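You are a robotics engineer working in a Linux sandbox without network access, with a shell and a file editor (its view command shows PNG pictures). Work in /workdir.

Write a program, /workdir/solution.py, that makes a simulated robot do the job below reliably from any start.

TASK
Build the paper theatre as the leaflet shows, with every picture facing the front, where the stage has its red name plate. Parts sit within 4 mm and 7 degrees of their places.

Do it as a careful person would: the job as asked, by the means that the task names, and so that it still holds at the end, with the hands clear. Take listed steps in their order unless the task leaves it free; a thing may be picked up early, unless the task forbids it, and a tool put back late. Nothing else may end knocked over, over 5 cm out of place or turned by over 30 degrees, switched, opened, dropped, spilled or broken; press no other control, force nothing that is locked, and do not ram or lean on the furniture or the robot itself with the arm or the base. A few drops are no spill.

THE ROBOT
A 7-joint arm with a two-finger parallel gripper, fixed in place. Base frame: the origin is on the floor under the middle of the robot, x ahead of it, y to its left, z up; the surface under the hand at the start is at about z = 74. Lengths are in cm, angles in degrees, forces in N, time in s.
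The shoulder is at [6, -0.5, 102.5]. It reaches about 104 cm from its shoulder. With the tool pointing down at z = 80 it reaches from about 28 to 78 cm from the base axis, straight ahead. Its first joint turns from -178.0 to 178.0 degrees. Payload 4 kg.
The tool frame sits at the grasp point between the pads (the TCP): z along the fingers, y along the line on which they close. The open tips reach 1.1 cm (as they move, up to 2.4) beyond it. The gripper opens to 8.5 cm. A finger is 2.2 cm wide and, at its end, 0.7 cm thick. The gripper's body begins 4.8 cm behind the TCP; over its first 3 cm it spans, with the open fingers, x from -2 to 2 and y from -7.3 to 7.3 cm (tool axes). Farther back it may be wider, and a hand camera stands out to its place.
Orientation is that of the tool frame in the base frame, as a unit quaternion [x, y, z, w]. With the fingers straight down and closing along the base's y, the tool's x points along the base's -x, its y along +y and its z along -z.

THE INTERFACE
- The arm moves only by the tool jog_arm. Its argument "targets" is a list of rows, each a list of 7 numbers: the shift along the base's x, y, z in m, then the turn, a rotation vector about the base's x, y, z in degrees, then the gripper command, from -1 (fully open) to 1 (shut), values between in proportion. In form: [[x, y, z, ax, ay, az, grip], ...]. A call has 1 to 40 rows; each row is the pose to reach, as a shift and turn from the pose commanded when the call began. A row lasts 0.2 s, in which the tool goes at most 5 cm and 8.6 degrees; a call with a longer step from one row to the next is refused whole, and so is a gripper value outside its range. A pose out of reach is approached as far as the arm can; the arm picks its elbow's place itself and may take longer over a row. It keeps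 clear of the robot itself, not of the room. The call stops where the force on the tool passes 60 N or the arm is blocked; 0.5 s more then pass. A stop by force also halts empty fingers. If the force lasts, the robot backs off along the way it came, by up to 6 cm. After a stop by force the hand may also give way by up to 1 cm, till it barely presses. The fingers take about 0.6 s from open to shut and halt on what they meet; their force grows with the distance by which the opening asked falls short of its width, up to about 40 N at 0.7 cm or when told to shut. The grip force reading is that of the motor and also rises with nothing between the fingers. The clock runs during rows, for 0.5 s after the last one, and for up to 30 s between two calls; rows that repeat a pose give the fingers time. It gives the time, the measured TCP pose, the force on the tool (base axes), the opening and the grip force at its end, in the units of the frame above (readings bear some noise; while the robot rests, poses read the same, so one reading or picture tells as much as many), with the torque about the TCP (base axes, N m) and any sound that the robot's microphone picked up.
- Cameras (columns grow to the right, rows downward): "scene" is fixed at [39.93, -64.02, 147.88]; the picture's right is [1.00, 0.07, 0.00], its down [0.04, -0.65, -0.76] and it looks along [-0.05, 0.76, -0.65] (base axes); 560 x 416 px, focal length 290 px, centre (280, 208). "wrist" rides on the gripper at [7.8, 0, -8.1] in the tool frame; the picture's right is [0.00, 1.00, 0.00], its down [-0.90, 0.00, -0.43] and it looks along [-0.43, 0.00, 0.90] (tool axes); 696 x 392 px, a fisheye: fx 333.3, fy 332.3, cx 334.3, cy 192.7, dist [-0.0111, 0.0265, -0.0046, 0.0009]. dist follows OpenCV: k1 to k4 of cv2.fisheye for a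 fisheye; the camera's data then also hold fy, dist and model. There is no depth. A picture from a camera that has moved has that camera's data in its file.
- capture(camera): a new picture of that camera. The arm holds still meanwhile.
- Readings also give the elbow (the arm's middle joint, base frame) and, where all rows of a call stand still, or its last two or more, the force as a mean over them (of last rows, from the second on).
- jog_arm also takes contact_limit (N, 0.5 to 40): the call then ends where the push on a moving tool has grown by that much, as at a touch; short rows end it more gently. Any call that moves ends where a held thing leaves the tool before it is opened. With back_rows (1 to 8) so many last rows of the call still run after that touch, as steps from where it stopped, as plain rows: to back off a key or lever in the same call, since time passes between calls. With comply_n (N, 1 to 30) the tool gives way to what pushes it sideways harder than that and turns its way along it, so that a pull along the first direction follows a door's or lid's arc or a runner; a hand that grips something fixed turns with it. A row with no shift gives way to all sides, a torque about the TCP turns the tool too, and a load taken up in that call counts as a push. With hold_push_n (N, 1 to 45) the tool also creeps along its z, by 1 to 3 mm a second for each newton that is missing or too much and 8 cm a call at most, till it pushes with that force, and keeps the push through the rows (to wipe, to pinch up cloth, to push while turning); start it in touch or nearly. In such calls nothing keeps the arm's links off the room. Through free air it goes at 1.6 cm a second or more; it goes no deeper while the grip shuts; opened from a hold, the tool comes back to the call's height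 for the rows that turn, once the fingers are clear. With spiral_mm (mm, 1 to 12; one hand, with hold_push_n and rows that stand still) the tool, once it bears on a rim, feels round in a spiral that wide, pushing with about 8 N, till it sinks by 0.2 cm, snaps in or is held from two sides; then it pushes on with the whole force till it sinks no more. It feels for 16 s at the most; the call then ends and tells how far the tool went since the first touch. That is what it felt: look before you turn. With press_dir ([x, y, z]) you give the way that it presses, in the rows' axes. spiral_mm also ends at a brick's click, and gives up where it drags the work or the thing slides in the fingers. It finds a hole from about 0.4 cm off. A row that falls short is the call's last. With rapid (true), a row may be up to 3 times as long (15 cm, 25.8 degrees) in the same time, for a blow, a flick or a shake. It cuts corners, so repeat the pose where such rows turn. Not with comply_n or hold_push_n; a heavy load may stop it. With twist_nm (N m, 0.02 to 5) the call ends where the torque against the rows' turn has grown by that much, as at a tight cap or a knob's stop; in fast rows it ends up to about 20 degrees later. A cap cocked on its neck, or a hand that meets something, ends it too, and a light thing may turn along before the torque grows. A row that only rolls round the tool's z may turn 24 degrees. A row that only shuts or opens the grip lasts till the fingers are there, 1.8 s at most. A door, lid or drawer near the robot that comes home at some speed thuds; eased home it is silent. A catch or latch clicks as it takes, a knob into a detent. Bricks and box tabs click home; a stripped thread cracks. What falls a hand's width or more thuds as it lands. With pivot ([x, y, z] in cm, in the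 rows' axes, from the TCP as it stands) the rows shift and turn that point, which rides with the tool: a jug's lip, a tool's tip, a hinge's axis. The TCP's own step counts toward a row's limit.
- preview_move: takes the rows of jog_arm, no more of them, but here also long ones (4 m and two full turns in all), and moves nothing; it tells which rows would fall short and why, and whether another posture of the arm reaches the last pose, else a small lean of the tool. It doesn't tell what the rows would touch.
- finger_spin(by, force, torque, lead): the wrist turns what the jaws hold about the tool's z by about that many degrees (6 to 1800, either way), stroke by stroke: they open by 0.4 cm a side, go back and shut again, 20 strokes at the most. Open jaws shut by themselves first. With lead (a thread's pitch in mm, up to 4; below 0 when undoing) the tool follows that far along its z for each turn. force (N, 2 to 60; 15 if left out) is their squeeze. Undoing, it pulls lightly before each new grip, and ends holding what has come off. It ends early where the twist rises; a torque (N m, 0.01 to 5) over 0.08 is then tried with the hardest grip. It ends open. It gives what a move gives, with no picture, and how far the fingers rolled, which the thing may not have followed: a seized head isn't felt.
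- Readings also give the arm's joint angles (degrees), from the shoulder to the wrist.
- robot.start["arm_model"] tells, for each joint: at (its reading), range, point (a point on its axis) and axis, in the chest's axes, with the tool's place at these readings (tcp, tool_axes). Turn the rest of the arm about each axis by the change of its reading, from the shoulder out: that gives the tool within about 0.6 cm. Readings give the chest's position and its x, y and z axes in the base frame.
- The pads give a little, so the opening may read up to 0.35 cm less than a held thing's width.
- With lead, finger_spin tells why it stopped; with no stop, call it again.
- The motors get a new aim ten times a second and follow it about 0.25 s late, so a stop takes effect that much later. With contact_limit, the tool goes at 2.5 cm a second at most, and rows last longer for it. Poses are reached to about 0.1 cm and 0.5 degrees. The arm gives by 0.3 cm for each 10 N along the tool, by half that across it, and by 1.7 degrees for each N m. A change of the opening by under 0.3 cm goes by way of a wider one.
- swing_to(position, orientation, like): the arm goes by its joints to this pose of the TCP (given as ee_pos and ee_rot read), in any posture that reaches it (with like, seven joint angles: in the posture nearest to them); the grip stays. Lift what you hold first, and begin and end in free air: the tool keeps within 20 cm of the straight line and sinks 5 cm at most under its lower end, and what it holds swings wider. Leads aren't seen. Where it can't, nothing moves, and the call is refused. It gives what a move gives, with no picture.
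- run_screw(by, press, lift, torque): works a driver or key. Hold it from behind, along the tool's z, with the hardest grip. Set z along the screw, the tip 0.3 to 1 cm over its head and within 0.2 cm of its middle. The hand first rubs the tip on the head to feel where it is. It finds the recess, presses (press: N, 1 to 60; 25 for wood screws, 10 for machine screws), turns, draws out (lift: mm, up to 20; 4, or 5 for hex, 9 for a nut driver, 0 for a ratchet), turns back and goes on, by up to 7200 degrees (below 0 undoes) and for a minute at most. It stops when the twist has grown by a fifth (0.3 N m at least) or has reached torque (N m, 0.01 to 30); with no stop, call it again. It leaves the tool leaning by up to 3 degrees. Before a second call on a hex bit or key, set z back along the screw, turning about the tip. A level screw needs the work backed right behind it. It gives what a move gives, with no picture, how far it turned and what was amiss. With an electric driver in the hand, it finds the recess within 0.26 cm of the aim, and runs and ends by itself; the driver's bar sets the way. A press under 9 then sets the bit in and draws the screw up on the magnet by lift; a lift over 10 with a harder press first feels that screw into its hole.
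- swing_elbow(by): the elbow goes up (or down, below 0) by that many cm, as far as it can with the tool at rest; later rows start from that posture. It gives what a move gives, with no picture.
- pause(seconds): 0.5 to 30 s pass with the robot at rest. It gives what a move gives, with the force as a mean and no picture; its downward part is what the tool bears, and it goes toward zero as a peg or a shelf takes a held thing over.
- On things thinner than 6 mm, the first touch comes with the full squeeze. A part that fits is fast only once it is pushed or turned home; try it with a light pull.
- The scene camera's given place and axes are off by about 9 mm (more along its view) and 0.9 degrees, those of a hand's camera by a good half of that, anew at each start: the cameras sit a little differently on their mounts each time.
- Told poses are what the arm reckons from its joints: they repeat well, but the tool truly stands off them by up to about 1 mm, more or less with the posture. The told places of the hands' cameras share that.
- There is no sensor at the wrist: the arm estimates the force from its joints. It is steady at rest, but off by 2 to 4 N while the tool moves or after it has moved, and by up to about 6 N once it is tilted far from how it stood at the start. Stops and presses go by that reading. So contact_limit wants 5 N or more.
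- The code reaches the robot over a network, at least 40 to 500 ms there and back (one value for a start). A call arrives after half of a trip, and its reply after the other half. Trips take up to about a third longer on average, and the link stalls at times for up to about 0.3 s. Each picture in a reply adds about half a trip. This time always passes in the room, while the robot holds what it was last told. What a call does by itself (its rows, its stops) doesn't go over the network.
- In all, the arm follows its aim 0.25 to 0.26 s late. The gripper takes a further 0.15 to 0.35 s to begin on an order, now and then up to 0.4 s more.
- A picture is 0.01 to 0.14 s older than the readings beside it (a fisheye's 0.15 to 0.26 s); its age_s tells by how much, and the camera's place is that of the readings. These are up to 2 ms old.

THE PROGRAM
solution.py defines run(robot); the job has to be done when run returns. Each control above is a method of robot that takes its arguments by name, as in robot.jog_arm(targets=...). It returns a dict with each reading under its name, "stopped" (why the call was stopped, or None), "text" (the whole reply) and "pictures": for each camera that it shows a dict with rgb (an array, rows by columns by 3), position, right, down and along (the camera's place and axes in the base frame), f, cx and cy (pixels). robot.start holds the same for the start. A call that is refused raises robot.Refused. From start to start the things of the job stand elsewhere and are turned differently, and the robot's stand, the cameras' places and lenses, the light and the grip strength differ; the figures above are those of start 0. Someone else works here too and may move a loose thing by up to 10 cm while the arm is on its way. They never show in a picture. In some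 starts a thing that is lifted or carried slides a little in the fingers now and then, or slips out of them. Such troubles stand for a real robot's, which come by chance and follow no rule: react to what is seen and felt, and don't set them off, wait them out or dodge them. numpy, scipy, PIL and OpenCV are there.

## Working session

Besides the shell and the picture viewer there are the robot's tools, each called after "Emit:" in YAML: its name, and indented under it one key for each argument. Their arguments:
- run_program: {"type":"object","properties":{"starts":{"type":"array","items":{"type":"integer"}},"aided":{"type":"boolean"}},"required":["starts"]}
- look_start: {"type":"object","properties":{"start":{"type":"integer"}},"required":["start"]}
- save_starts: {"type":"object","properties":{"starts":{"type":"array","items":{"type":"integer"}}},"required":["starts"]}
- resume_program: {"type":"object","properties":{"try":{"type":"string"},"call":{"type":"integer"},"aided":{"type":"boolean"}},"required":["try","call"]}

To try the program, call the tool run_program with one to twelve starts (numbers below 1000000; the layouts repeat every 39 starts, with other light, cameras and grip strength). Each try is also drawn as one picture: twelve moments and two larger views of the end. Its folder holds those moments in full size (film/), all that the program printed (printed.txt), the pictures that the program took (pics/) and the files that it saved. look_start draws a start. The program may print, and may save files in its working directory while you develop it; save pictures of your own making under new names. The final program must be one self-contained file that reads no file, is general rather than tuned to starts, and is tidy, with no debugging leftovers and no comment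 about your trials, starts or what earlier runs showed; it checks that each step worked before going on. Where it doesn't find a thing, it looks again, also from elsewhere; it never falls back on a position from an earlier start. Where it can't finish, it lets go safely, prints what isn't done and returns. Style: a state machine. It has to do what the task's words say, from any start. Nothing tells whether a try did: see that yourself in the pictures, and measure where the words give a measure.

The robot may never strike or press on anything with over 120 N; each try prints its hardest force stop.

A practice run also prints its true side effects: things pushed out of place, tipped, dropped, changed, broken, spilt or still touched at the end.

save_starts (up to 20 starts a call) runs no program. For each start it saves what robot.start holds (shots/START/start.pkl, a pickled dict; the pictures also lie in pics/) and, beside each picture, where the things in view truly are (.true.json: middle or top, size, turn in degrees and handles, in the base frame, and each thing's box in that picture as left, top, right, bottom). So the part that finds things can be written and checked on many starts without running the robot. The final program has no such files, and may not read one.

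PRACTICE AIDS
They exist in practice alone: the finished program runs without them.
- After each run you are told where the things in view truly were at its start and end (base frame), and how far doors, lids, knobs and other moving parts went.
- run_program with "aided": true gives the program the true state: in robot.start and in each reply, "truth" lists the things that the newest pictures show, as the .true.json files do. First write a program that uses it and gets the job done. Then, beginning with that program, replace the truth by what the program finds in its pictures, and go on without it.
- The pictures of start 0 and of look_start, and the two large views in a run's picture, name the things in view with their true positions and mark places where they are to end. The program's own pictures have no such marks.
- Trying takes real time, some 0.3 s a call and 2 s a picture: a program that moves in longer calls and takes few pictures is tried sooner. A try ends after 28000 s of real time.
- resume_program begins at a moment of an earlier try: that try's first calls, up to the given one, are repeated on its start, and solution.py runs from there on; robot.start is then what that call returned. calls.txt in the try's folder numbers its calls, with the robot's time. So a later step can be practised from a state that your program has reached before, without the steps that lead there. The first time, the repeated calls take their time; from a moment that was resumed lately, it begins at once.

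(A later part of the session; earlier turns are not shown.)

View /workdir/runs/047_start200/film.png

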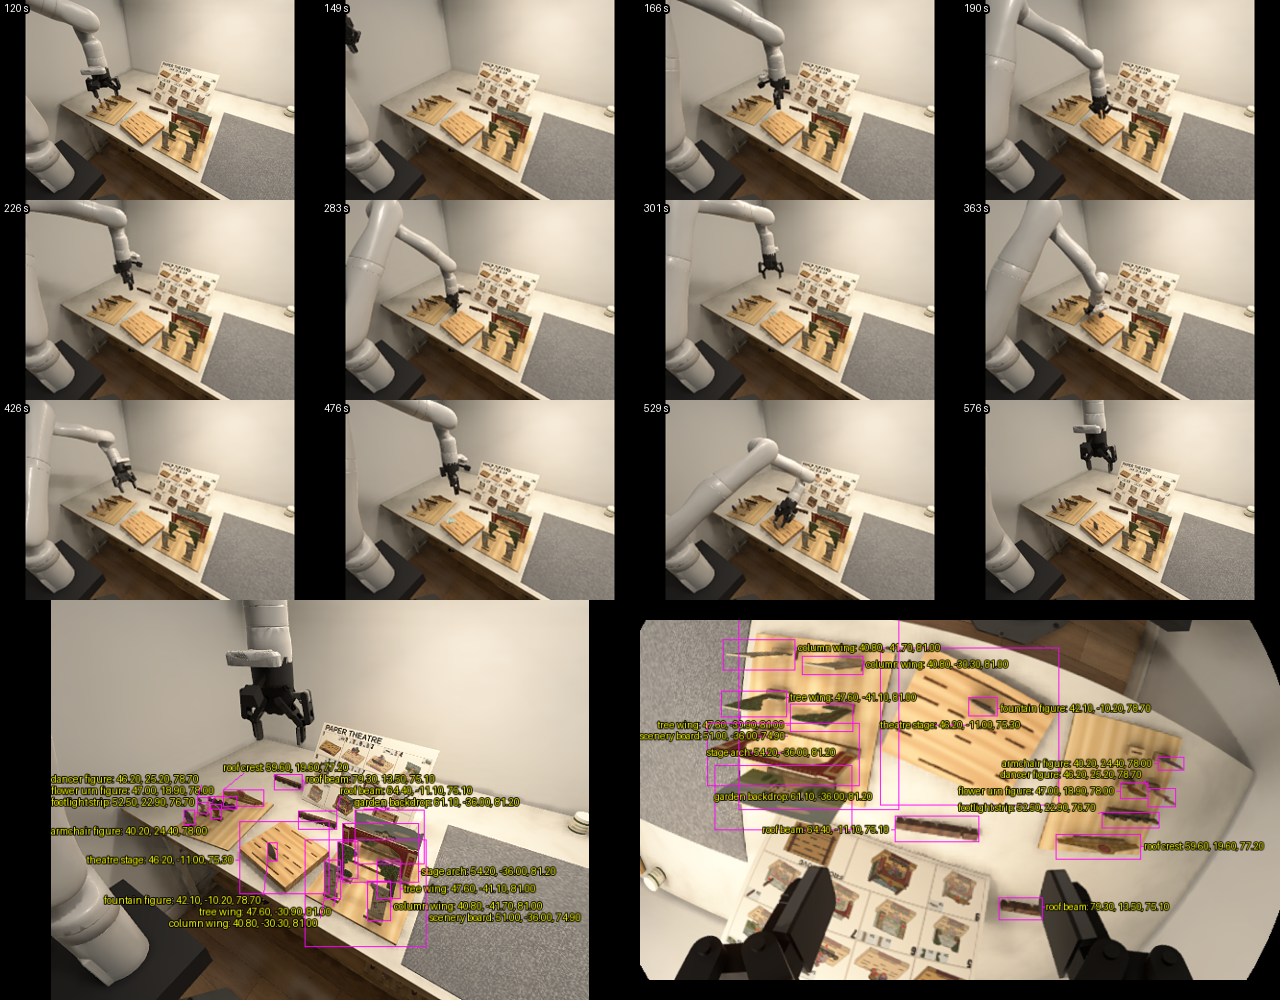

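```bash
cd /workdir && cat src/f_stray.py && cat src/g_job.py
```

```text
# ------------------------------------------------------------------ planning for a card that has fallen

REGRIP = 6.0


def runs(row):
    """The start and end of each stretch of True in a row."""
    return np.flatnonzero(np.diff(row, prepend=False, append=False)).reshape(-1, 2)


def rim_grasps(card):
    """Grasps across a card, from rim to rim, with the finger tips level with its far face or beyond it.
    The pads' corners get a better bite on a thin rim than their ends do."""
    solid, grasps, cell = card.solids[0], [], 0.05
    ticks = np.arange(-14, 14, cell)
    grid = np.stack(np.meshgrid(ticks, ticks, [0], indexing="ij"), -1)[:, :, 0]
    for face, turn, pitch, beyond in product(card.faces, (0, 90), (0, -28, 28, -40, 40, -50, 50), (0, 0.5, 1.1)):
        frame = face @ pose(turn=(0, 0, turn))
        material, centre = solid.inplane(at(frame, grid)) < 0, at(inv(frame), card.spots.mean(0))
        height = 1.1 * abs(np.sin(np.radians(pitch))) - CARD_THICKNESS - beyond
        on_pad = at(inv(pose((0, 0, height), (0, pitch, 0))), grid[:, 0] * (1, 0, 0) - (0, 0, 0.05))
        touching = np.flatnonzero((np.abs(on_pad[:, 0]) < 1.1) & (on_pad[:, 2] > 0))
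        half, middle = len(touching) // 2, ticks[touching].mean()
        for row in range(40, len(ticks) - 40, 8):
            before, here, after = (runs(material[i - half:i + half + 1].any(0)) for i in (row - 5, row, row + 5))
            if not len(before) == len(here) == len(after) or (here[1:, 0] - here[:-1, 1] < 2.5 / cell).any():
                continue
            for ends, slant in zip(ticks[here], cell * np.maximum(abs(before - here), abs(after - here)).max(1)):
                width = ends[1] - ends[0]
                if 1.5 < width < 7.0 and slant < 0.11:
                    poor_bite = 0.3 / (half * cell + 0.1) + (0 if beyond else max(40 - abs(pitch), 0) / 3)
                    cost = (1.5 + 20 * slant + poor_bite + 2.5 * max(width - 5.0, 0)
                            + 0.1 * np.hypot(ticks[row] - centre[0], ends.mean() - centre[1]))
                    centred, tip = frame @ pose((0, ends.mean(), 0)), (ticks[row] - middle, height)
                    tools = [pinch(solid, centred, width, tip, pitch, side)[0] for side in (0, 180)]
                    grasps += [Grasp(tool, width, cost, on_rim=True) for tool in tools
                               if solid.distance(at(tool, BODY[::5])).min() > 1.0]
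    return grasps


@cache
def stray_grasps(card):
    grasps = face_grasps(card, (0, 90, 180, 270), (3.2, 2.5, 1.8, 1.3, 4.0, 5.0), (-12, 12, -24, 24, -35, 35, -45, 45))
    return sorted(grasps + rim_grasps(card), key=lambda grasp: grasp.cost)


def stands(world, card, turns):
    """Goals with a card, turned so in its plane, in an empty slot.  The stage's slots have wider mouths."""
    obstacles, goals = Obstacles(world, card), []
    for (slot, carrier, owner), turn, facing in product(world.slots(), turns, (0, 180)):
        R = pose(turn=(0, 0, facing)) @ pose(turn=(0, turn, 0))
        outline = at(R, card.outline[:, 0])
        sunk = outline[:, 2] < outline[:, 2].min() + slot.depth - 0.05
        left, right = outline[sunk, 0].min(), outline[sunk, 0].max()
        if owner is card and not turn:
            local = (card.seat if carrier is world.stage else card.rack) @ R
        elif (owner is card or owner.carrier is not carrier) and right - left < slot.length - (0.3 if turn else 0):
            local = slot.floor @ pose((-(left + right) / 2, 0, -outline[:, 2].min())) @ R
        else:
            continue
        above = at(carrier.pose @ local, card.outline[outline[:, 2] > outline[:, 2].min() + slot.depth + 0.7, 0])
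        if obstacles.gaps(above).min() > 0.6:
            cost = (0.0 if carrier is world.stage else 3.0) + (2.0 if turn else 0.0)
            goals.append(Goal(carrier, local, slot.depth, cost))
    return goals


def on_a_corner(card, local):
    """A card that stands in a slot, tipped a little in its plane either way, with its foot as low as before."""
    outline = at(local, card.outline[:, 0])
    floor = outline[:, 2].min()
    foot = outline[outline[:, 2] < floor + 0.1]
    angle = np.degrees(0.4 / max(np.ptp(foot[:, 0]), 2.8))
    for way in (1, -1):
        tip = pose(foot.mean(0), (0, way * angle, 0)) @ pose(-foot.mean(0))
        yield raised(tip @ local, floor - at(tip, outline)[:, 2].min())


def flat_spots(world, card):
    """Goals with a card lying flat on the stage, a board or empty holders, far from all that stands."""
    cell, low = 0.25, Plan.LOW
    size = tuple(((Plan.HIGH - low) / cell).astype(int)[::-1])
    ground, free = np.zeros(size, np.float32), np.ones(size, np.uint8)
    for thing in world.things:
        for solid, T in thing.placed_solids() if thing is not card and thing.pose is not None else ():
            corners = at(T, solid.corners)
            hull = cv2.convexHull(((corners[:, :2] - low) / cell).astype(np.int32))
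            cv2.fillConvexPoly(*((ground, hull, corners[:, 2].max()) if thing in world.slabs else (free, hull, 0)))
    room, bumps = cv2.distanceTransform(free, cv2.DIST_L2, 5) * cell, cv2.dilate(ground, np.ones((5, 5), np.uint8))
    places = low + cell * np.argwhere(ground[::4, ::4].T) * 4
    ways, goals = np.array([heading(angle) for angle in range(0, 360, 45)]), []
    for yaw in range(0, 360, 30):
        R = pose(turn=(0, 0, yaw)) @ pose(turn=(-90 * np.sign(-card.pose[2, 1] or 1), 0, 0)) @ pose(-card.spots.mean(0))
        spots = at(R, card.spots[::1 + len(card.spots) // 150])[:, :2]
        column, row = ((places[:, None] + spots - low) / cell).astype(int).clip(0, np.array(size[::-1]) - 1).T
        top = bumps[row, column].max(0)
        borne = ground[row, column] > top - 0.05
        steady = np.where(borne[..., None], (spots @ ways.T)[:, None], 0).max(0).min(1) > 0.8
        space = np.minimum(room[row, column].min(0), 9.0) * steady + 0.01 * borne.mean(0)
        for _ in range(3):
            best = space.argmax()
            if space[best] > 1.5:
                goals.append(Goal(world.table, pose((*places[best], top[best] + CARD_THICKNESS / 2)) @ R, cost=1.0))
            space[np.linalg.norm(places - places[best], axis=1) < 7] = 0
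    return goals


class Slide(Transfer):
    """A card that lies flat is drawn along its ground, under the shut finger tips."""

    COST = 3.0

    def __init__(self, world, card, tool, end, cost):
        super().__init__(card, Grasp(inv(card.pose) @ tool, 0.0, 0.0), Goal(world.table, end), (0.0, 0.0), cost)


def footing(world, card):
    """The outline of the ground that a card lies flat on, if it does.  The table is known only between the things."""
    centre = at(card.pose, card.spots.mean(0))
    level = centre[2] - CARD_THICKNESS / 2
    grounds = [[slab] for slab in world.slabs if abs(top_of(slab) - level) < 0.2]
    grounds += [[*world.slabs, world.leaflet]] if level < TABLE_Z + 0.2 else []
    for things in grounds if abs(card.pose[2, 1]) > 0.999 else ():
        corners = np.concatenate([at(T, solid.corners) for thing in things for solid, T in thing.placed_solids()])
        hull = cv2.convexHull(corners[corners[:, 2] < level + 2.0, :2].astype(np.float32))
        if len(things) > 1 or cv2.pointPolygonTest(hull, centre[:2], False) > 0:
            return hull
    return None


def free_shifts(world, card, ground):
    """Level shifts that leave a flat card on its ground and take it into nothing, the roomiest first."""
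    centre, outline = at(card.pose, card.spots.mean(0)), at(card.pose, card.outline[::3, 0])
    walls = [(solid, inv(T)) for solid, T in world.solids(but=[card]) if at(T, solid.corners)[:, 2].max() > centre[2]]
    inside = lambda shift: cv2.pointPolygonTest(ground, (centre + shift)[:2], True)
    lengths, found = np.arange(0, 13, 0.5), []
    for angle in range(0, 360, 15):
        shifts = np.outer(lengths, (*heading(angle), 0))
        gaps = np.min([solid.distance(at(back, outline + shifts[:, None])) for solid, back in walls], axis=0)
        free = np.logical_and.accumulate((gaps > np.minimum(gaps[0] - 0.1, 0.3)).all(1))
        found += [(np.minimum(gap, 4.0).mean() + min(gap.min(), 3.0) - 0.05 * length, shift)
                  for length, shift, gap in zip(lengths[free], shifts[free], gaps[free])
                  if length > 1 and inside(shift) > min(inside(0), 1.2)]
    kept = []
    for _, shift in sorted(found, key=lambda pair: -pair[0]):
        if all(np.linalg.norm(shift - other) > 3.0 for other in kept):
            kept.append(shift)
    return kept[:8]


def pressing(world, card, shift):
    """The tool's pose with the shut finger tips on a flat card, where they can go with it all through a shift."""
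    obstacles, spots = Obstacles(world, card), card.spots[card.solids[0].inplane(card.spots) < -0.55]
    spots = spots[np.argsort(np.linalg.norm(spots - card.spots.mean(0), axis=1))][::1 + len(spots) // 12]
    best, least = None, np.inf
    for (rank, spot), yaw in product(enumerate(at(card.pose, spots)), range(0, 360, 30)):
        T = within_reach(tool_pose(spot + shift / 2 + (0, 0, tip_reach(0)), yaw), 0.6)
        T[:3, 3] = spot - tip_reach(0) * T[:3, 2] + (0, 0, CARD_THICKNESS / 2 + 1.1 * np.linalg.norm(T[:2, 2]))
        cost = 0.4 * rank
        for share in np.linspace(0, 1, int(np.linalg.norm(shift) / 1.5) + 2):
            if cost < least:
                cost = max(cost, 0.4 * rank + berth(pose(share * shift) @ T, 0.0, [(0.0, 0.0)], obstacles)[0])
        if cost < least:
            best, least = T, cost
    return best


def best_slide(world, card, goals, limit):
    """A slide after which a flat card gets to one of the goals for less than this cost in all, if there is one."""
    ground, best = footing(world, card), None
    for shift in free_shifts(world, card, ground) if ground is not None else ():
        tool, end = pressing(world, card, shift), pose(shift) @ card.pose
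        onward = tool is not None and best_transfer(world, card, goals, end, limit - Slide.COST)
        if onward:
            best, limit = Slide(world, card, tool, end, onward.cost + Slide.COST), onward.cost + Slide.COST - 0.5
    return best


def stray_onward(world, card):
    """The next step toward having a fallen card in its seat: there at once, or to where it can be taken better."""
    card.grasps, goals = stray_grasps(card), card_seats(world, card)
    middle = np.mean([slab.pose[:3, 3] for slab in world.slabs], 0)
    outlying = lambda stop: max(np.linalg.norm(stop.pose[:3, 3] - middle) - 15, 0) / 8
    layers = stands(world, card, (0,)), stands(world, card, (90, -90)), flat_spots(world, card)
    for regrips, stops in enumerate(layers):
        best = best_transfer(world, card, goals)
        if best and best.cost < (regrips + 2) * REGRIP:
            return best
        onward = [best_transfer(world, card, goals, stop.pose, 40.0) for stop in stops]
        goals += [Goal(stop.carrier, raised(stop.local, drop), stop.depth,
                       stop.cost + outlying(stop) + REGRIP + rest.cost + drop)
                  for stop, rest in zip(stops, onward) if rest for drop in ((0, 0.5) if stop.depth else (0, 0.5, 1.1))]
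    best = best_transfer(world, card, goals)
    return best_slide(world, card, goals, best.cost if best else 60.0) or best


def card_onward(world, card):
    if card.carrier is not card.board:
        return stray_onward(world, card)
    return best_transfer(world, card, card_seats(world, card))


# ------------------------------------------------------------------ the order of the steps


def first_of(transfers):
    return next(filter(None, transfers), None)


def next_transfer(world):
    """The next pick and place in the leaflet's order, or one that clears the way for it."""
    card, *later = [card for card in world.cards[:-1] if card.carrier is not world.stage] or [world.crest]
    loose = [beam for beam in world.beams if beam.carrier is not world.stage]
    if card is world.crest and loose and card.pose[2, 3] > TABLE_Z + WING_TOP:
        return best_transfer(world, card, [Goal(card.board, card.rack, HOLDER_HEIGHT)])
    if card is world.crest and loose:
        taken = [np.sign(beam.local[0, 3]) for beam in world.beams if beam not in loose]
        seats = [beam_seat(side) for side in (-1, 1) if side not in taken]
        loose.sort(key=lambda beam: beam.carrier is None)
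        return first_of(beam_onward(world, beam, seats) for beam in loose)
    untouched = sorted((beam for beam in loose if beam.carrier is None),
                       key=lambda beam: np.linalg.norm((beam.pose - card.pose)[:2, 3]))
    early = (beam_aside(world, beam, False) for beam in untouched if hemmed_in(world, beam, card))
    in_the_way = (beam_aside(world, beam, False) for beam in untouched)
    out_of_turn = (card_onward(world, other) for other in later)
    return first_of(early) or card_onward(world, card) or first_of(in_the_way) or first_of(out_of_turn)


# ------------------------------------------------------------------ the job


class Unfinished(Exception):
    """The job cannot go on."""


class Moved(Exception):
    """A thing is not where it was expected."""

    def __init__(self, thing):
        super().__init__(thing.name)
        self.thing = thing


def camera_pose(eye, yaw, lean=(0, 0)):
    """The tool's pose that puts the wrist camera at this place."""
    T = tool_pose((0, 0, 0), yaw, lean)
    return pose(np.asarray(eye) - at(T, told_mount()[:3, 3])) @ T


def round_shoulder(radius, angle, z):
    return np.append(SHOULDER[:2] + radius * heading(angle), z)


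def middle_of(thing):
    return at(thing.pose @ thing.solids[0].place, thing.solids[0].corners).mean(0)[:2]


SURVEYS = [[camera_pose(round_shoulder(36, angle, 126), angle - 25) for angle in (62, 36, 10, -18)],
           [camera_pose(round_shoulder(33, angle, 114), angle - 15) for angle in (-35, -10, 15, 40, 65)],
           [camera_pose(round_shoulder(46, angle, 126), angle - 180, 25 * heading(angle))
            for angle in (62, 36, 10, -18)]]
SEARCH_GRID = [round_shoulder(radius, angle, 0)[:2] for radius in (45, 63) for angle in range(-40, 61, 20)]

# Where to aim at one try after another: along a slot and across it.
CARD_AIMS = [(0, 0), (0, 0), (0, 0.15), (0, -0.15), (0.45, 0), (-0.45, 0), (0.9, 0), (-0.9, 0), (0, 0.32), (0, -0.32),
             (1.35, 0), (-1.35, 0), (0.45, 0.15), (-0.45, 0.15), (0.45, -0.15), (-0.45, -0.15), (0, 0.5), (0, -0.5)]
CREST_AIMS = [(0, 0), (0, 0), (0, 0.12), (0, -0.12), (0.3, 0), (-0.3, 0), (0, 0), (0, 0.25), (0, -0.25)]
RIM_AIMS = [(0, 0), (0, 0), (0, -0.06), (0, 0.06), (0, -0.12), (0, 0.12), (0.2, 0), (-0.2, 0), (0, -0.2), (0, 0.2),
            (0, 0)]
BEAM_AIMS = [(0, 0), (0, 0.22), (0, -0.22), (0, 0.22), (0, -0.22), (0.15, 0.45), (-0.15, -0.45), (0, 0)]

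# A card's way into a slot's mouth: across it, and over its rim.  One that is held by its rims goes in straight.
WIGGLE = [(0, 0.1), (0, -0.03), (0.11, -0.1), (-0.11, -0.2), (0.11, -0.3), (0, -0.42)]
PECK = [(0, 0.1), (0, -0.5)]
< truncated lines 277-543 >
..., view)
        elif self.transfer.grasp.on_rim:
            found = refit_held_card(self.world, thing, view, self.gripped)
        else:
            return True
        if found.match > 0.45:
            thing.local = inv(view.tool) @ found.pose
        return found.match > 0.3

    def hold_suits(self):
        """Whether the hand has room at the goal, with the thing held as it is."""
        transfer, tool = self.transfer, inv(self.held.local)
        change = inv(transfer.grasp.tool) @ tool
        if np.linalg.norm(change[:3, 3]) < 0.8 and np.linalg.norm(turn_of(change)) < 8:
            return True
        obstacles = Obstacles(self.world, self.held)
        cost, opening = berth(transfer.goal.pose @ tool, transfer.grasp.width, RELEASE_SLACKS, obstacles)
        transfer.release_opening = opening or transfer.release_opening
        return np.isfinite(cost)

    # ---------------------------------------------------------- setting down

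    def target(self):
        """Where the held thing is to go, in its carrier's frame, as things stand and after the misses so far."""
        world, goal, local = self.world, self.transfer.goal, self.transfer.goal.local
        if self.held is world.crest and goal.final:
            left, right = sorted((at(beam.local, (BEAM_SLOT, 0, 0)) for beam in world.beams), key=lambda slot: slot[0])
            between = flat(*(left + right)[:2] / 2, 0, np.degrees(np.arctan2(*(right - left)[1::-1])))
            local = between @ pose(-local[:3, 3] * (1, 1, 0)) @ local
        return pose((*self.aims()[self.misses], 0)) @ local

    def entry(self):
        """The target as the held thing comes to it.  A holder's slot is tight, so there one corner goes first."""
        world, card, goal, target = self.world, self.held, self.transfer.goal, self.target()
        if not goal.depth or goal.carrier is world.stage:
            return target
        obstacles, width = Obstacles(world, card), self.arm.width
        effort = lambda local: berth(goal.carrier.pose @ local @ inv(card.local), width, RELEASE_SLACKS, obstacles)[0]
        return next((local for local in on_a_corner(card, target) if np.isfinite(effort(local))), target)

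    def aims(self):
        if self.held in self.world.beams:
            return BEAM_AIMS
        return RIM_AIMS if self.transfer.grasp.on_rim else CREST_AIMS if self.held is self.world.crest else CARD_AIMS

    def tool_at(self, local, height=0.0):
        """The tool's pose that has the held thing this high over a pose in its carrier's frame."""
        T = raised(self.transfer.goal.carrier.pose @ local @ inv(self.held.local), height)
        return self.arm.followable(within_reach(T), self.held.local[:3, 3])

    def look_at_goal(self):
        goal, view = self.transfer.goal, self.arm.look()
        self.check_hold(view)
        self.goal_seen = goal.carrier is self.world.table or self.locate(goal.carrier, view, goal.local[:3, 3])
        if goal.final:
            follow_beams(self.world, view)
        return view

    def carry(self):
        goal = self.transfer.goal
        self.travel(goal.pose @ inv(self.held.local))
        view = self.look_at_goal()
        if goal.depth and not self.goal_seen and (self.misses or in_sight(self.world, goal.carrier, view) > 0.15):
            if self.count(f"see where the {self.held.name} goes", 12) % 2 == 0:
                raise Moved(goal.carrier)
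        if not self.hold_suits():
            return self.put_back
        self.descend(self.tool_at(self.entry(), goal.depth + 3.0))
        return self.align

    def align(self):
        depth = self.transfer.goal.depth
        for gap in (0.8, 0.35) if depth else (0.8,):
            self.look_at_goal()
            if not self.arm.feel(self.tool_at(self.entry(), depth + gap)):
                return self.note_miss if depth else self.release
        self.look_at_goal()
        return self.insert if depth else self.set_down

    def set_down(self):
        self.arm.feel(self.tool_at(self.target(), -0.4), limit=6.0, step=0.25)
        return self.release

    def insert(self):
        arm, thing, goal, target = self.arm, self.held, self.transfer.goal, self.target()
        beam, on_rim, entry = thing in self.world.beams, self.transfer.grasp.on_rim, self.entry()
        way = [self.tool_at(pose((0, across, 0)) @ entry, goal.depth + height)
               for across, height in ([] if beam else PECK if on_rim else WIGGLE)]
        if not np.allclose(entry, target):
            way.append(self.tool_at(target, goal.depth - 0.6))
        arm.feel(*way, self.tool_at(target, -0.1), limit=7.0 if on_rim else 11.0, step=0.25)
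        if beam or on_rim:
            self.check_hold(arm.look())
        corners = thing.solids[0].corners
        gaps = (at(thing.pose, corners) - at(goal.carrier.pose @ target, corners))[:, 2]
        if gaps.mean() > max(goal.depth - 0.6, 0.35) or beam and gaps.max() > 0.65:
            return self.gather if beam else self.note_miss
        if goal.final and (beam or thing is self.world.crest):
            arm.feel(self.tool_at(goal.local, max(gaps.mean(), 0) + 0.1), step=0.15)
        return self.release

    def gather(self):
        """The beam rests on a card that leans.  It drags the cards' tops toward where it aims next."""
        (_, now), (_, ahead) = BEAM_AIMS[self.misses], BEAM_AIMS[(self.misses + 1) % len(BEAM_AIMS)]
        way = (ahead + 0.25 * np.sign(ahead) - now) * self.world.stage.pose[:3, 1]
        self.arm.feel(pose(way) @ self.arm.pose, step=0.2)
        return self.note_miss

    def note_miss(self):
        arm, transfer = self.arm, self.transfer
        arm.move(within_reach(raised(arm.pose, 2.2)), step=0.7)
        self.misses += 1
        if self.misses == len(self.aims()):
            return self.put_back
        if not self.goal_seen:
            return self.carry
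        unseen = self.held in self.world.cards and not transfer.grasp.on_rim
        return self.gauge if unseen and self.misses % 5 == 1 else self.align

    def gauge(self):
        """Touches down beside the slot, to learn how far the card has slid in the fingers."""
        arm, card, goal = self.arm, self.held, self.transfer.goal
        beside, surface = pose((0, -0.55, 0)) @ self.target(), goal.pose[2, 3] + goal.depth
        arm.feel(self.tool_at(beside, card.pose[2, 3] - goal.pose[2, 3]))
        if not arm.feel(self.tool_at(beside, goal.depth - 1.0), limit=7.0, step=0.25):
            card.put(raised(card.pose, surface - card.pose[2, 3]), arm)
        arm.move(self.tool_at(beside, goal.depth + 1.5), step=0.7)
        return self.align

    def let_go(self, opening, carrier, local):
        """Opens the fingers in two steps, so that the thing stays as it stands, and lifts them clear of it."""
        arm, thing = self.arm, self.held
        self.held, arm.least_width = None, 0.0
        loose = max(arm.width, self.transfer.grasp.width) + 0.35
        thing.carrier, thing.local = carrier, local
        arm.set_fingers(loose, loose, loose, max(opening, loose + 0.35))
        if self.transfer.grasp.on_rim:
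            arm.move(within_reach(backed_off(thing, arm.pose, arm.width)), step=1.0)
        arm.move(*plumb_line(arm.pose, max(top_of(thing) + 4.5, arm.pose[2, 3] + 1.0)), step=2.0)

    def release(self):
        world, transfer, thing = self.world, self.transfer, self.held
        self.let_go(transfer.release_opening, transfer.goal.carrier, transfer.goal.local)
        if self.origin[0] is world.table or thing in world.cards and not transfer.goal.final:
            return self.lose(thing)
        return self.verify if transfer.goal.final else self.choose

    def verify(self):
        arm, world, stage, thing = self.arm, self.world, self.world.stage, self.transfer.thing
        near_side = np.sign(at(inv(stage.pose), SHOULDER)[:2] - thing.local[:2, 3])
        aside = near_side * ((5, 0) if thing in world.beams else (0, 8))
        for place in (thing.local[:2, 3] + aside, thing.local[:2, 3] - aside):
            self.travel(turned_like(arm.pose, at(stage.pose, (*place, 16))))
            view = arm.look()
            self.locate(stage, view, (*place, 8))
            found = refit_seated(world, thing, [view])
            if found.count > 12 and found.match > 0.55:
                thing.put(found.pose, stage)
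                follow_beams(world, view)
                return self.choose
        raise Moved(thing)

    # ---------------------------------------------------------- mishaps

    def lose(self, thing, places=()):
        """Has a thing searched for: at these places or where it should be, and then all over the table."""
        places = list(places) or [middle_of(thing)]
        self.lost[thing] = places + sorted(SEARCH_GRID, key=lambda place: np.linalg.norm(place - places[0]))
        return self.search

    def search(self):
        world, (thing, places) = self.world, next(iter(self.lost.items()))
        if not places:
            raise Unfinished(f"could not find the {thing.name}")
        self.count(f"keep track of the {thing.name}", 40)
        place = places.pop(0)
        found = find_again(world, thing, self.look_round(place), place)
        if found.match < 0.5:
            return self.search
        if thing in world.slabs:
            thing.put(found.pose)
        else:
            settle(world, thing, found.pose)
        if np.linalg.norm(middle_of(thing) - place) > 9:
            places.insert(0, middle_of(thing))
            return self.search
        del self.lost[thing]
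        return self.carry if self.held else self.choose

    def slide(self):
        """Draws a flat card to where the fingers have room round it, and has it looked at anew."""
        arm, card, goal, tool = self.arm, self.transfer.thing, self.transfer.goal, self.transfer.grasp.tool
        self.count(f"slide the {card.name} free", 6)
        print(f"Sliding the {card.name} to where it can be gripped.")
        T = card.pose @ tool
        self.travel(T)
        arm.set_fingers(0)
        self.descend(raised(T, 4.0))
        if arm.feel(raised(T, 1.0), raised(T, -0.6), limit=6.0, step=0.35) or arm.pose[2, 3] > T[2, 3] + 0.5:
            raise Blocked()
        way = way_through([arm.pose, pose(goal.pose[:3, 3] - card.pose[:3, 3]) @ arm.pose], 0.5, 4.0)
        arm.jog([arm.pose] * 4 + way + way[-1:], hold_push_n=6.0, press_dir=[0, 0, -1])
        arm.move(raised(arm.pose, 1.5), step=0.7)
        card.put(goal.pose, goal.carrier)
        return self.lose(card)

    def note_slip(self):
        """The thing has fallen somewhere on the way from where it was taken."""
        thing, self.held = self.held, None
        here, origin = self.arm.pose[:2, 3], self.origin[2][:2, 3]
        length = np.linalg.norm(origin - here)
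        print(f"The {thing.name} has slipped out of the fingers.")
        self.distrust_grasp()
        thing.put(None)
        self.lost.clear()
        places = [here + unit(origin - here) * min(back, length) for back in np.arange(4, length + 18, 18)]
        return self.lose(thing, places + [self.transfer.goal.pose[:2, 3]])

    def retreat(self):
        """After a touch where none was expected, the hand goes up and the step is begun anew."""
        arm = self.arm
        self.count("move freely", 10)
        print("A move was stopped; backing off.")
        if not self.held and arm.width < 1.0:
            arm.set_fingers(1.2)
        arm.move(within_reach(raised(arm.pose, 2.0)), step=1.0)
        if self.lost:
            return self.search
        if self.held:
            return self.carry
        if not self.transfer:
            return self.survey
        thing = self.transfer.thing
        self.distrust_grasp()
        return self.lose(thing.board if thing in self.world.cards and thing.carrier is thing.board else thing)

    def put_back(self):
        """Takes the held thing back to where it was picked up."""
        self.travel(self.origin[2])
        self.descend(raised(self.origin[2], 4.0))
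        return self.lower_back

    def lower_back(self):
        thing, (carrier, local, tool) = self.held, self.origin
        print(f"Putting the {thing.name} back, to take it anew.")
        self.arm.feel(tool, limit=8.0, step=0.35)
        self.let_go(self.transfer.pick_opening, carrier, local)
        self.lose(thing)
        return self.choose

    # ---------------------------------------------------------- the end

    def inspect(self):
        """A last look from all round.  A beam or the crest that is off is set anew; the cards are shut in by now."""
        world = self.world
        self.count("keep the roof on", 3)
        views = self.look_round(middle_of(world.stage))
        for part in (*world.beams, world.crest):
            found = find_again(world, part, views, middle_of(part))
            if found.match < 0.5:
                self.lose(part, [middle_of(world.stage)])
            else:
                settle(world, part, found.pose)
        if self.lost or any(part.carrier is not world.stage for part in world.parts):
            print("The roof does not sit right.")
            return self.choose
        for card in [card for card in world.cards[:-1] if askew(world, card, views)]:
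            card.put(card.pose, world.table)
            self.failure = "a card under the roof looks askew"
        return self.finish

    def give_up(self):
        """Puts back what is held or, failing that, lets go of it where it touches something."""
        arm = self.arm
        self.lost.clear()
        self.tries["give up"] += 1
        if self.held and self.tries["give up"] == 1:
            return self.put_back
        if self.held:
            self.held.put(None)
            self.held, arm.least_width = None, 0.0
            arm.feel(raised(arm.pose, TABLE_Z + 2.4 - arm.pose[2, 3]), limit=6.0)
            arm.set_fingers(arm.width + 1.5)
        return self.finish

    def finish(self):
        world = self.world
        try:
            self.withdraw()
        except (Blocked, self.arm.robot.Refused):
            print("The hand could not be taken clear.")
        left = [part.name for part in world.parts if part.carrier is not world.stage]
        if self.failure:
            print(f"Stopped: {self.failure}. Not in place: {', '.join(left) or 'nothing that is known'}.")
        else:
            print("The theatre is built.")

    def work(self, state):
        while state:
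            try:
                state = state()
            except Slipped:
                state = self.note_slip
            except Moved as moved:
                print(f"The {moved.thing.name} is not where it was expected.")
                state = self.lose(moved.thing)
            except (Blocked, self.arm.robot.Refused):
                state = self.retreat
            except Unfinished as reason:
                self.failure = self.failure or reason
                state = self.give_up


def run(robot):
    job = Job(robot)
    job.work(job.survey)
```

```bash
cd /workdir && sed -n 1,140p runs/047_start200/calls.txt | cut -c1-170 | sed -n 45,140p; ls runs/047_start200/ runs/047_start200/pics | head -60; cat pc.py
```

```text
45 118.1 s swing_elbow
46 119.7 s jog_arm
47 121.1 s jog_arm
48 127.2 s jog_arm
49 129.1 s swing_elbow
50 131.1 s jog_arm
51 132.9 s jog_arm
52 148.6 s swing_to
53 150.0 s jog_arm
54 150.3 s capture
55 152.6 s jog_arm
56 152.9 s capture
57 155.2 s jog_arm
58 155.5 s capture
59 157.9 s jog_arm
60 158.2 s capture
61 163.1 s jog_arm
62 164.9 s jog_arm
63 166.3 s jog_arm
64 166.6 s capture
65 170.3 s jog_arm
66 170.6 s capture
67 174.3 s jog_arm
68 174.6 s capture
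69 178.3 s jog_arm
70 178.6 s capture
71 180.4 s jog_arm
72 182.2 s jog_arm
73 182.4 s capture
74 186.2 s jog_arm
75 186.5 s capture
76 190.2 s jog_arm
77 190.5 s capture
78 194.2 s jog_arm
79 194.5 s capture
80 213.4 s jog_arm
81 215.4 s jog_arm
82 216.8 s jog_arm
83 217.1 s capture
84 220.0 s jog_arm
85 220.3 s capture
86 223.2 s jog_arm
87 223.5 s capture
88 226.5 s jog_arm
89 226.8 s capture
90 229.7 s jog_arm
91 230.0 s capture
92 232.9 s jog_arm
93 233.2 s capture
94 268.7 s jog_arm
95 270.5 s swing_elbow
96 272.2 s jog_arm
97 274.2 s jog_arm
98 278.0 s jog_arm
99 283.4 s jog_arm
100 285.2 s jog_arm
101 291.4 s jog_arm
102 293.1 s jog_arm
103 294.5 s jog_arm
104 294.8 s capture
105 297.8 s jog_arm
106 298.0 s capture
107 301.0 s jog_arm
108 301.3 s capture
109 304.2 s jog_arm
110 304.5 s capture
111 307.4 s jog_arm
112 307.7 s capture
113 310.6 s jog_arm
114 310.9 s capture
115 343.9 s jog_arm
116 345.5 s swing_elbow
117 346.5 s jog_arm
118 346.8 s capture
119 349.4 s jog_arm
120 349.7 s capture
121 353.9 s jog_arm
122 355.3 s jog_arm
123 356.7 s jog_arm
124 358.5 s jog_arm
125 360.1 s jog_arm
126 361.6 s jog_arm
127 363.0 s jog_arm
128 366.6 s jog_arm
129 368.1 s swing_elbow
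130 369.4 s jog_arm
131 370.8 s jog_arm
132 371.1 s capture
133 374.1 s jog_arm
134 374.3 s capture
135 377.3 s jog_arm
136 377.5 s capture
137 380.5 s jog_arm
138 380.8 s capture
139 383.7 s jog_arm
140 384.0 s capture
runs/047_start200/:
calls.txt
film
film.png
log.pkl
pics
printed.txt
solution.py

runs/047_start200/pics:
072_wrist.json
072_wrist.png
074_wrist.json
074_wrist.png
076_wrist.json
076_wrist.png
079_wrist.json
079_wrist.png
084_wrist.json
084_wrist.png
086_wrist.json
086_wrist.png
088_wrist.json
088_wrist.png
091_wrist.json
091_wrist.png
094_wrist.json
094_wrist.png
096_wrist.json
096_wrist.png
099_wrist.json
099_wrist.png
101_wrist.json
101_wrist.png
106_wrist.json
106_wrist.png
108_wrist.json
108_wrist.png
110_wrist.json
110_wrist.png
113_wrist.json
113_wrist.png
115_wrist.json
115_wrist.png
117_wrist.json
117_wrist.png
130_wrist.json
130_wrist.png
132_wrist.json
132_wrist.png
135_wrist.json
135_wrist.png
137_wrist.json
137_wrist.png
139_wrist.json
139_wrist.png
141_wrist.json
141_wrist.png
146_wrist.json
146_wrist.png
# pictures of a run by call number: python3 pc.py run cols call..
from dev import *
def by_call(run):
    calls=[int(l.split()[0]) for l in open(f'/workdir/runs/{run}/calls.txt') if 'capture' in l]
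    P=sorted(glob.glob(f'/workdir/runs/{run}/pics/*wrist.png'),key=lambda p:int(os.path.basename(p).split('_')[0]))
    return dict(zip(calls,P[-len(calls):]))
if __name__=='__main__':
    B=by_call(sys.argv[1])
    save('v/a.png',mont([label(up(load(B[int(n)])[0:340,130:540],1.05),n) for n in sys.argv[3:]],int(sys.argv[2])))
```

```bash
cd /workdir && sed -n 45,320p src/g_job.py
```

```text
# A card's way into a slot's mouth: across it, and over its rim.  One that is held by its rims goes in straight.
WIGGLE = [(0, 0.1), (0, -0.03), (0.11, -0.1), (-0.11, -0.2), (0.11, -0.3), (0, -0.42)]
PECK = [(0, 0.1), (0, -0.5)]


class Job:
    """The state machine.  Each state is a method that does its step, checks it and returns the next state."""

    def __init__(self, robot):
        self.arm, self.world = Arm(robot), World()
        for card in self.world.cards:
            card.grasps = face_grasps(card)
        first, second = self.world.beams
        first.grasps = second.grasps = beam_grasps(first)
        self.views, self.tries = [], Counter()
        self.lost = {}
        self.calibrated = self.goal_seen = False
        self.transfer = self.held = self.gripped = self.origin = self.failure = None
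        self.misses = 0

    # ---------------------------------------------------------- getting about

    def count(self, what, limit):
        """Counts a try and gives how many came before it.  Too many end the job."""
        self.tries[what] += 1
        if self.tries[what] > limit:
            raise Unfinished(f"could not {what}")
        return self.tries[what] - 1

    def safe_height(self, T):
        """The TCP's height at which the hand, turned like this, and its load pass over everything."""
        world, tops = self.world, [TABLE_Z + 14.0]
        for solid, place in world.solids(but=[world.leaflet, self.held]):
            tops.append(at(place, solid.corners)[:, 2].max())
        points = hand_cloud(2.0)[0]
        if self.held:
            points = np.concatenate([points, at(self.held.local, self.held.solids[0].corners)])
        return max(tops) + 2.5 + T[2, 3] - at(T, points)[:, 2].min()

    def overhead(self, T):
        """The way from a pose straight up to the safe height."""
        line = plumb_line(T, self.safe_height(T)) or [within_reach(T, 0.5)]
        return plumb_line(T, self.safe_height(line[-1])) or line

    def travel(self, T):
        """Climbs, and crosses over to above this pose."""
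        arm, climb, end = self.arm, self.overhead(self.arm.pose), self.overhead(T)[-1]
        if arm.wrist_flipped:
            arm.move(*climb)
            arm.swing(climb[-1])
            climb = climb[-1:]
        crossing = [self.overhead(P)[-1] for P in way_through([climb[-1], end], 4.4, 7.8)[2:-1:3]]
        arm.move(*climb, climb[-1], *crossing, end)
        arm.lift_elbow()

    def descend(self, T):
        line = [P for P in plumb_line(T, self.arm.pose[2, 3] - 1.0)[::-1] if P[2, 3] > T[2, 3] + 1.0]
        self.arm.move(*line, within_reach(T))

    def withdraw(self):
        """Takes the hand up and back toward the robot."""
        here = self.arm.pose
        home = turned_like(here, round_shoulder(42, bearing(here), max(here[2, 3], 96)))
        self.travel(home)
        self.arm.move(raised(home, max(112 - home[2, 3], 0)))

    def look_round(self, place):
        """Pictures of a place from all sides.  They also set right the stage and the boards near it."""
        arm, world, views = self.arm, self.world, []
        obstacles, yaws = Obstacles(world, self.held), bearing(tool_pose((*place, 97), 0)) - np.arange(30, 360, 60)
        for yaw in yaws if arm.reading["joint angles"][6] > 0 else yaws[::-1]:
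            T = self.overhead(camera_pose((*(place - 13 * heading(yaw)), TABLE_Z + 32), yaw))[-1]
            while obstacles.clearance(within_reach(T, 0.6), FULL_OPENING) < 0.55:
                T = raised(T, 2.0)
            if not views:
                self.travel(T)
                if not self.held:
                    arm.set_fingers(FULL_OPENING)
            arm.move(within_reach(T, 0.6))
            views.append(arm.look())
        for slab in world.slabs:
            if np.linalg.norm(middle_of(slab) - place) < 30:
                found = refit(world, slab, views, 1.0)
                if convincing(found):
                    slab.put(found.pose)
        return views

    def locate(self, slab, view, focus):
        """Corrects the pose of the stage or a board by a picture, and tells whether that showed it."""
        for shift in (0, 2.5):
            found = refit(self.world, slab, [view], shift, focus)
            if convincing(found):
                slab.put(found.pose)
                return True
        return False

    # ---------------------------------------------------------- getting to know the table

    def survey(self):
        attempt = self.count("find all the parts", 2 * len(SURVEYS))
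        first, *others = SURVEYS[attempt % len(SURVEYS)]
        self.withdraw()
        self.arm.set_fingers(0)
        self.arm.swing(first)
        self.arm.move(first)
        self.views = [self.arm.look()] + self.views[:4 * bool(attempt % len(SURVEYS))]
        for T in others:
            self.arm.move(T)
            self.views.insert(0, self.arm.look())
        return self.find_parts if self.calibrated else self.calibrate_camera

    def calibrate_camera(self):
        arm, world, stage, close = self.arm, self.world, self.world.stage, []
        found = find_slab(world, stage, self.views, calibrated=False)
        if found.match < 0.55:
            return self.survey
        stage.put(found.pose)
        (x, y), edges, solids = stage.pose[:2, 3], world.edges(stage), world.hiders(stage)
        angle = bearing(tool_pose((x, y, 90), 0))
        self.travel(tool_pose((x, y, 93), angle - 45))
        for z, opening, yaws in ((93, FULL_OPENING, (-45, -135, -225, -315)), (84, 1.0, (-315, -225, -135, -45))):
            arm.set_fingers(opening)
            for yaw in yaws:
                arm.move(within_reach(tool_pose((x, y, z), angle + yaw), 0.6))
                close.append(arm.look())
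            if len(close) == 4 and all(fit_alone(edges, stage.pose, view, solids).match < 0.55 for view in close[2:]):
                return self.survey
        found = calibrate(arm.mount, edges, stage.pose, close + self.views, solids)
        if found.match < 0.62:
            arm.mount[:] = told_mount()
            return self.survey
        stage.put(found.pose)
        self.views += close[:4]
        self.calibrated = True
        return self.find_parts

    def find_parts(self):
        world, views = self.world, self.views
        for slab in world.slabs:
            found = Fit(None) if slab.pose is None else refit(world, slab, nearest(views, slab.pose[:3, 3], 3), 2.0)
            if not convincing(found):
                found = find_slab(world, slab, views)
            if found.match < 0.48:
                return self.survey
            slab.put(raised(found.pose, TABLE_Z - found.pose[2, 3]))
        world.leaflet.put(find_leaflet(world, views).pose)
        for beam in world.beams:
            if beam.pose is None:
                found = find_beam(world, beam, views)
                if found.match < 0.4:
                    return self.survey
                beam.put(found.pose)
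        return self.choose

    # ---------------------------------------------------------- picking up

    def choose(self):
        if self.failure:
            return self.finish
        if self.lost:
            return self.search
        if all(part.carrier is self.world.stage for part in self.world.parts):
            return self.inspect
        self.transfer = next_transfer(self.world)
        if self.transfer:
            return self.slide if isinstance(self.transfer, Slide) else self.approach
        self.count("find room for the hand at the next part", 2)
        for part in self.world.parts:
            if part.carrier in (None, self.world.table):
                self.lose(part)
        return self.search if self.lost else self.survey

    def sight(self, thing, views):
        """Corrects the pose of the thing to be picked up by the latest pictures."""
        world = self.world
        if thing in world.beams:
            found = refit_beam(world, thing, views)
            if not convincing(found, 0.4):
                raise Moved(thing)
            thing.put(found.pose, thing.carrier)
        elif thing.carrier is world.table:
            found = refit_stray(world, thing, views, (0.3, 0.1, 0.3, 0.5, 3.0, 0.5))
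            if convincing(found, 0.6):
                thing.put(found.pose, thing.carrier)
        elif not self.locate(thing.carrier, views[-1], thing.local[:3, 3]):
            raise Moved(thing.carrier)

    def approach(self):
        thing, grasp, arm = self.transfer.thing, self.transfer.grasp, self.arm
        self.count(f"pick up the {thing.name}", 16)
        planned = thing.pose
        self.travel(planned @ grasp.entry)
        arm.set_fingers(self.transfer.pick_opening)
        views = [arm.look()]
        self.sight(thing, views)
        if displacement(thing, thing.pose, planned) > 1.0:
            return self.choose
        T = thing.pose @ grasp.entry
        if thing.carrier is self.world.table:
            self.descend(backed_off(thing, T, self.transfer.pick_opening))
        else:
            self.descend(raised(T, top_of(thing) + 1.0 - at(T, (0, 0, 2.4))[2]))
        self.sight(thing, views + [arm.look()])
        return self.grip

    def grip(self):
        thing, grasp, arm = self.transfer.thing, self.transfer.grasp, self.arm
        T, tips = thing.pose @ grasp.entry, (0, 0, 2.0)
        back = arm.pose[:3, 3] - T[:3, 3] if thing.carrier is self.world.table else (0, 0, arm.pose[2, 3] - T[2, 3])
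        way = [arm.followable(within_reach(pose(part * np.array(back)) @ T), tips) for part in (0.85, 0.4, 0)]
        if grasp.on_rim:
            least, most = self.pinch_rims(way), grasp.width + 1.0
        elif arm.feel(*way):
            arm.set_fingers(0)
            least, most = 0.45 * grasp.width, grasp.width + 0.35
        else:
            raise Blocked()
        self.gripped = pose((inv(arm.pose) @ T)[:3, 3] * (1, 0, 1)) @ inv(grasp.tool)
        if grasp.arc and arm.width > least:
            arm.move(*map(within_reach, scoop_way(thing.pose, grasp)), step=0.6)
        if not least < arm.width < most:
            arm.set_fingers(max(self.transfer.pick_opening, arm.width + 0.8))
            self.distrust_grasp()
            raise Moved(thing)
        self.origin, self.held, self.misses = (thing.carrier, thing.local, arm.pose), thing, 0
        thing.carrier, thing.local, arm.least_width = arm, self.gripped, least
        return self.lift

    def pinch_rims(self, way):
        """Finds the ground by touch and shuts the fingers gently along it.  Gives the least width that shows a hold."""
        arm, width, T = self.arm, self.transfer.grasp.width, way[-1]
        arm.feel(*way, raised(T, -0.8), limit=7.0, step=0.25)
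        if arm.pose[2, 3] > T[2, 3] + 0.3:
            raise Blocked()
        growth = (tip_reach(width) - tip_reach(arm.width)) * -T[2, 2]
        arm.move(raised(arm.pose, max(growth - 0.04, T[2, 3] - 0.3 - arm.pose[2, 3], 0)))
        arm.set_fingers(width + 0.35, width + 0.35)
        for opening in (width - 0.45, width - 0.77, width - 1.09):
            arm.set_fingers(*[opening] * 3)
            if arm.width > opening + 0.15:
                break
        return opening + 0.08

    def distrust_grasp(self):
        """Has a loose card taken in another way next time."""
        thing, failed = self.transfer.thing, self.transfer.grasp
        for grasp in thing.grasps if failed.on_rim or thing.carrier is self.world.table else ():
            if np.linalg.norm((grasp.tool - failed.tool)[:3, 3]) < 0.7:
                grasp.cost += 2.5

    def lift(self):
        arm, (carrier, place, tool) = self.arm, self.origin
        shifts = way_out(self.world, self.held, tool, arm.width) if carrier in (None, self.world.table) else STRAIGHT_UP
        arm.move(*(within_reach(pose(shift) @ tool) for shift in shifts), step=0.5)
        aside = pose(shifts[-1] * (1, 1, 0))
        self.origin = carrier, aside @ place, aside @ tool
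        view = arm.look()
        if carrier in self.world.slabs and self.held in self.world.cards:
            found = refit(self.world, carrier, [view], focus=place[:3, 3])
            if found.match < 0.35 or found.pose[2, 3] > TABLE_Z + 0.6:
                return self.lower_back
        if not self.check_hold(view) and self.count(f"see how the {self.held.name} is held", 8) % 2 == 0:
            return self.lower_back
        return self.carry if self.hold_suits() else self.lower_back

    def check_hold(self, view):
        """Corrects how the held thing sits in the hand, where the camera can see that.  Tells whether all is well."""
        thing = self.held
        if thing in self.world.beams:
            found = refit_held_beam(self.world, thing, view)
        elif self.transfer.grasp.on_rim:
            found = refit_held_card(self.world, thing, view, self.gripped)
        else:
            return True
        if found.match > 0.45:
```

```bash
cd /workdir && export OMP_NUM_THREADS=1 && python3 pc.py 047_start200 3 83 87 104 108 112 120 132 136 140; cat t78.py
```

```text
from t20 import *
import time
W=World(); W.stage.put(flat(46.2,-11,74,79)); W.boards[FIGURES].put(flat(49.7,18.3,74,-82)); W.boards[SCENERY].put(flat(51,-36,74,-90)); W.leaflet.put(flat(70,-12,74,-90))
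W.beams[0].put(flat(79.3,13.5,75.1,88)); W.beams[1].put(flat(64.4,-11.1,75.1,-85))
c=W.cards[0]
for x,y,yaw in ((46.2,1.7,-111),(46.7,0.7,-110))[int(sys.argv[1]):][:1]:
    T=flat(x,y,74.1,yaw)@pose(turn=(-90,0,0))@pose((0,0,-3.44)); c.put(T,W.table); print(T[:3,2].round(2))
    t=time.time(); tr=stray_onward(W,c); print(time.time()-t,tr and (type(tr).__name__,tr.cost,tr.grasp.width,tr.goal.pose[:3,3]-T[:3,3]),flush=True)
    if isinstance(tr,Slide):
        c.put(tr.goal.pose,W.table); t=time.time(); tr=stray_onward(W,c); print(time.time()-t,tr and (type(tr).__name__,tr.cost,tr.grasp.width,tr.goal.carrier.name))
```

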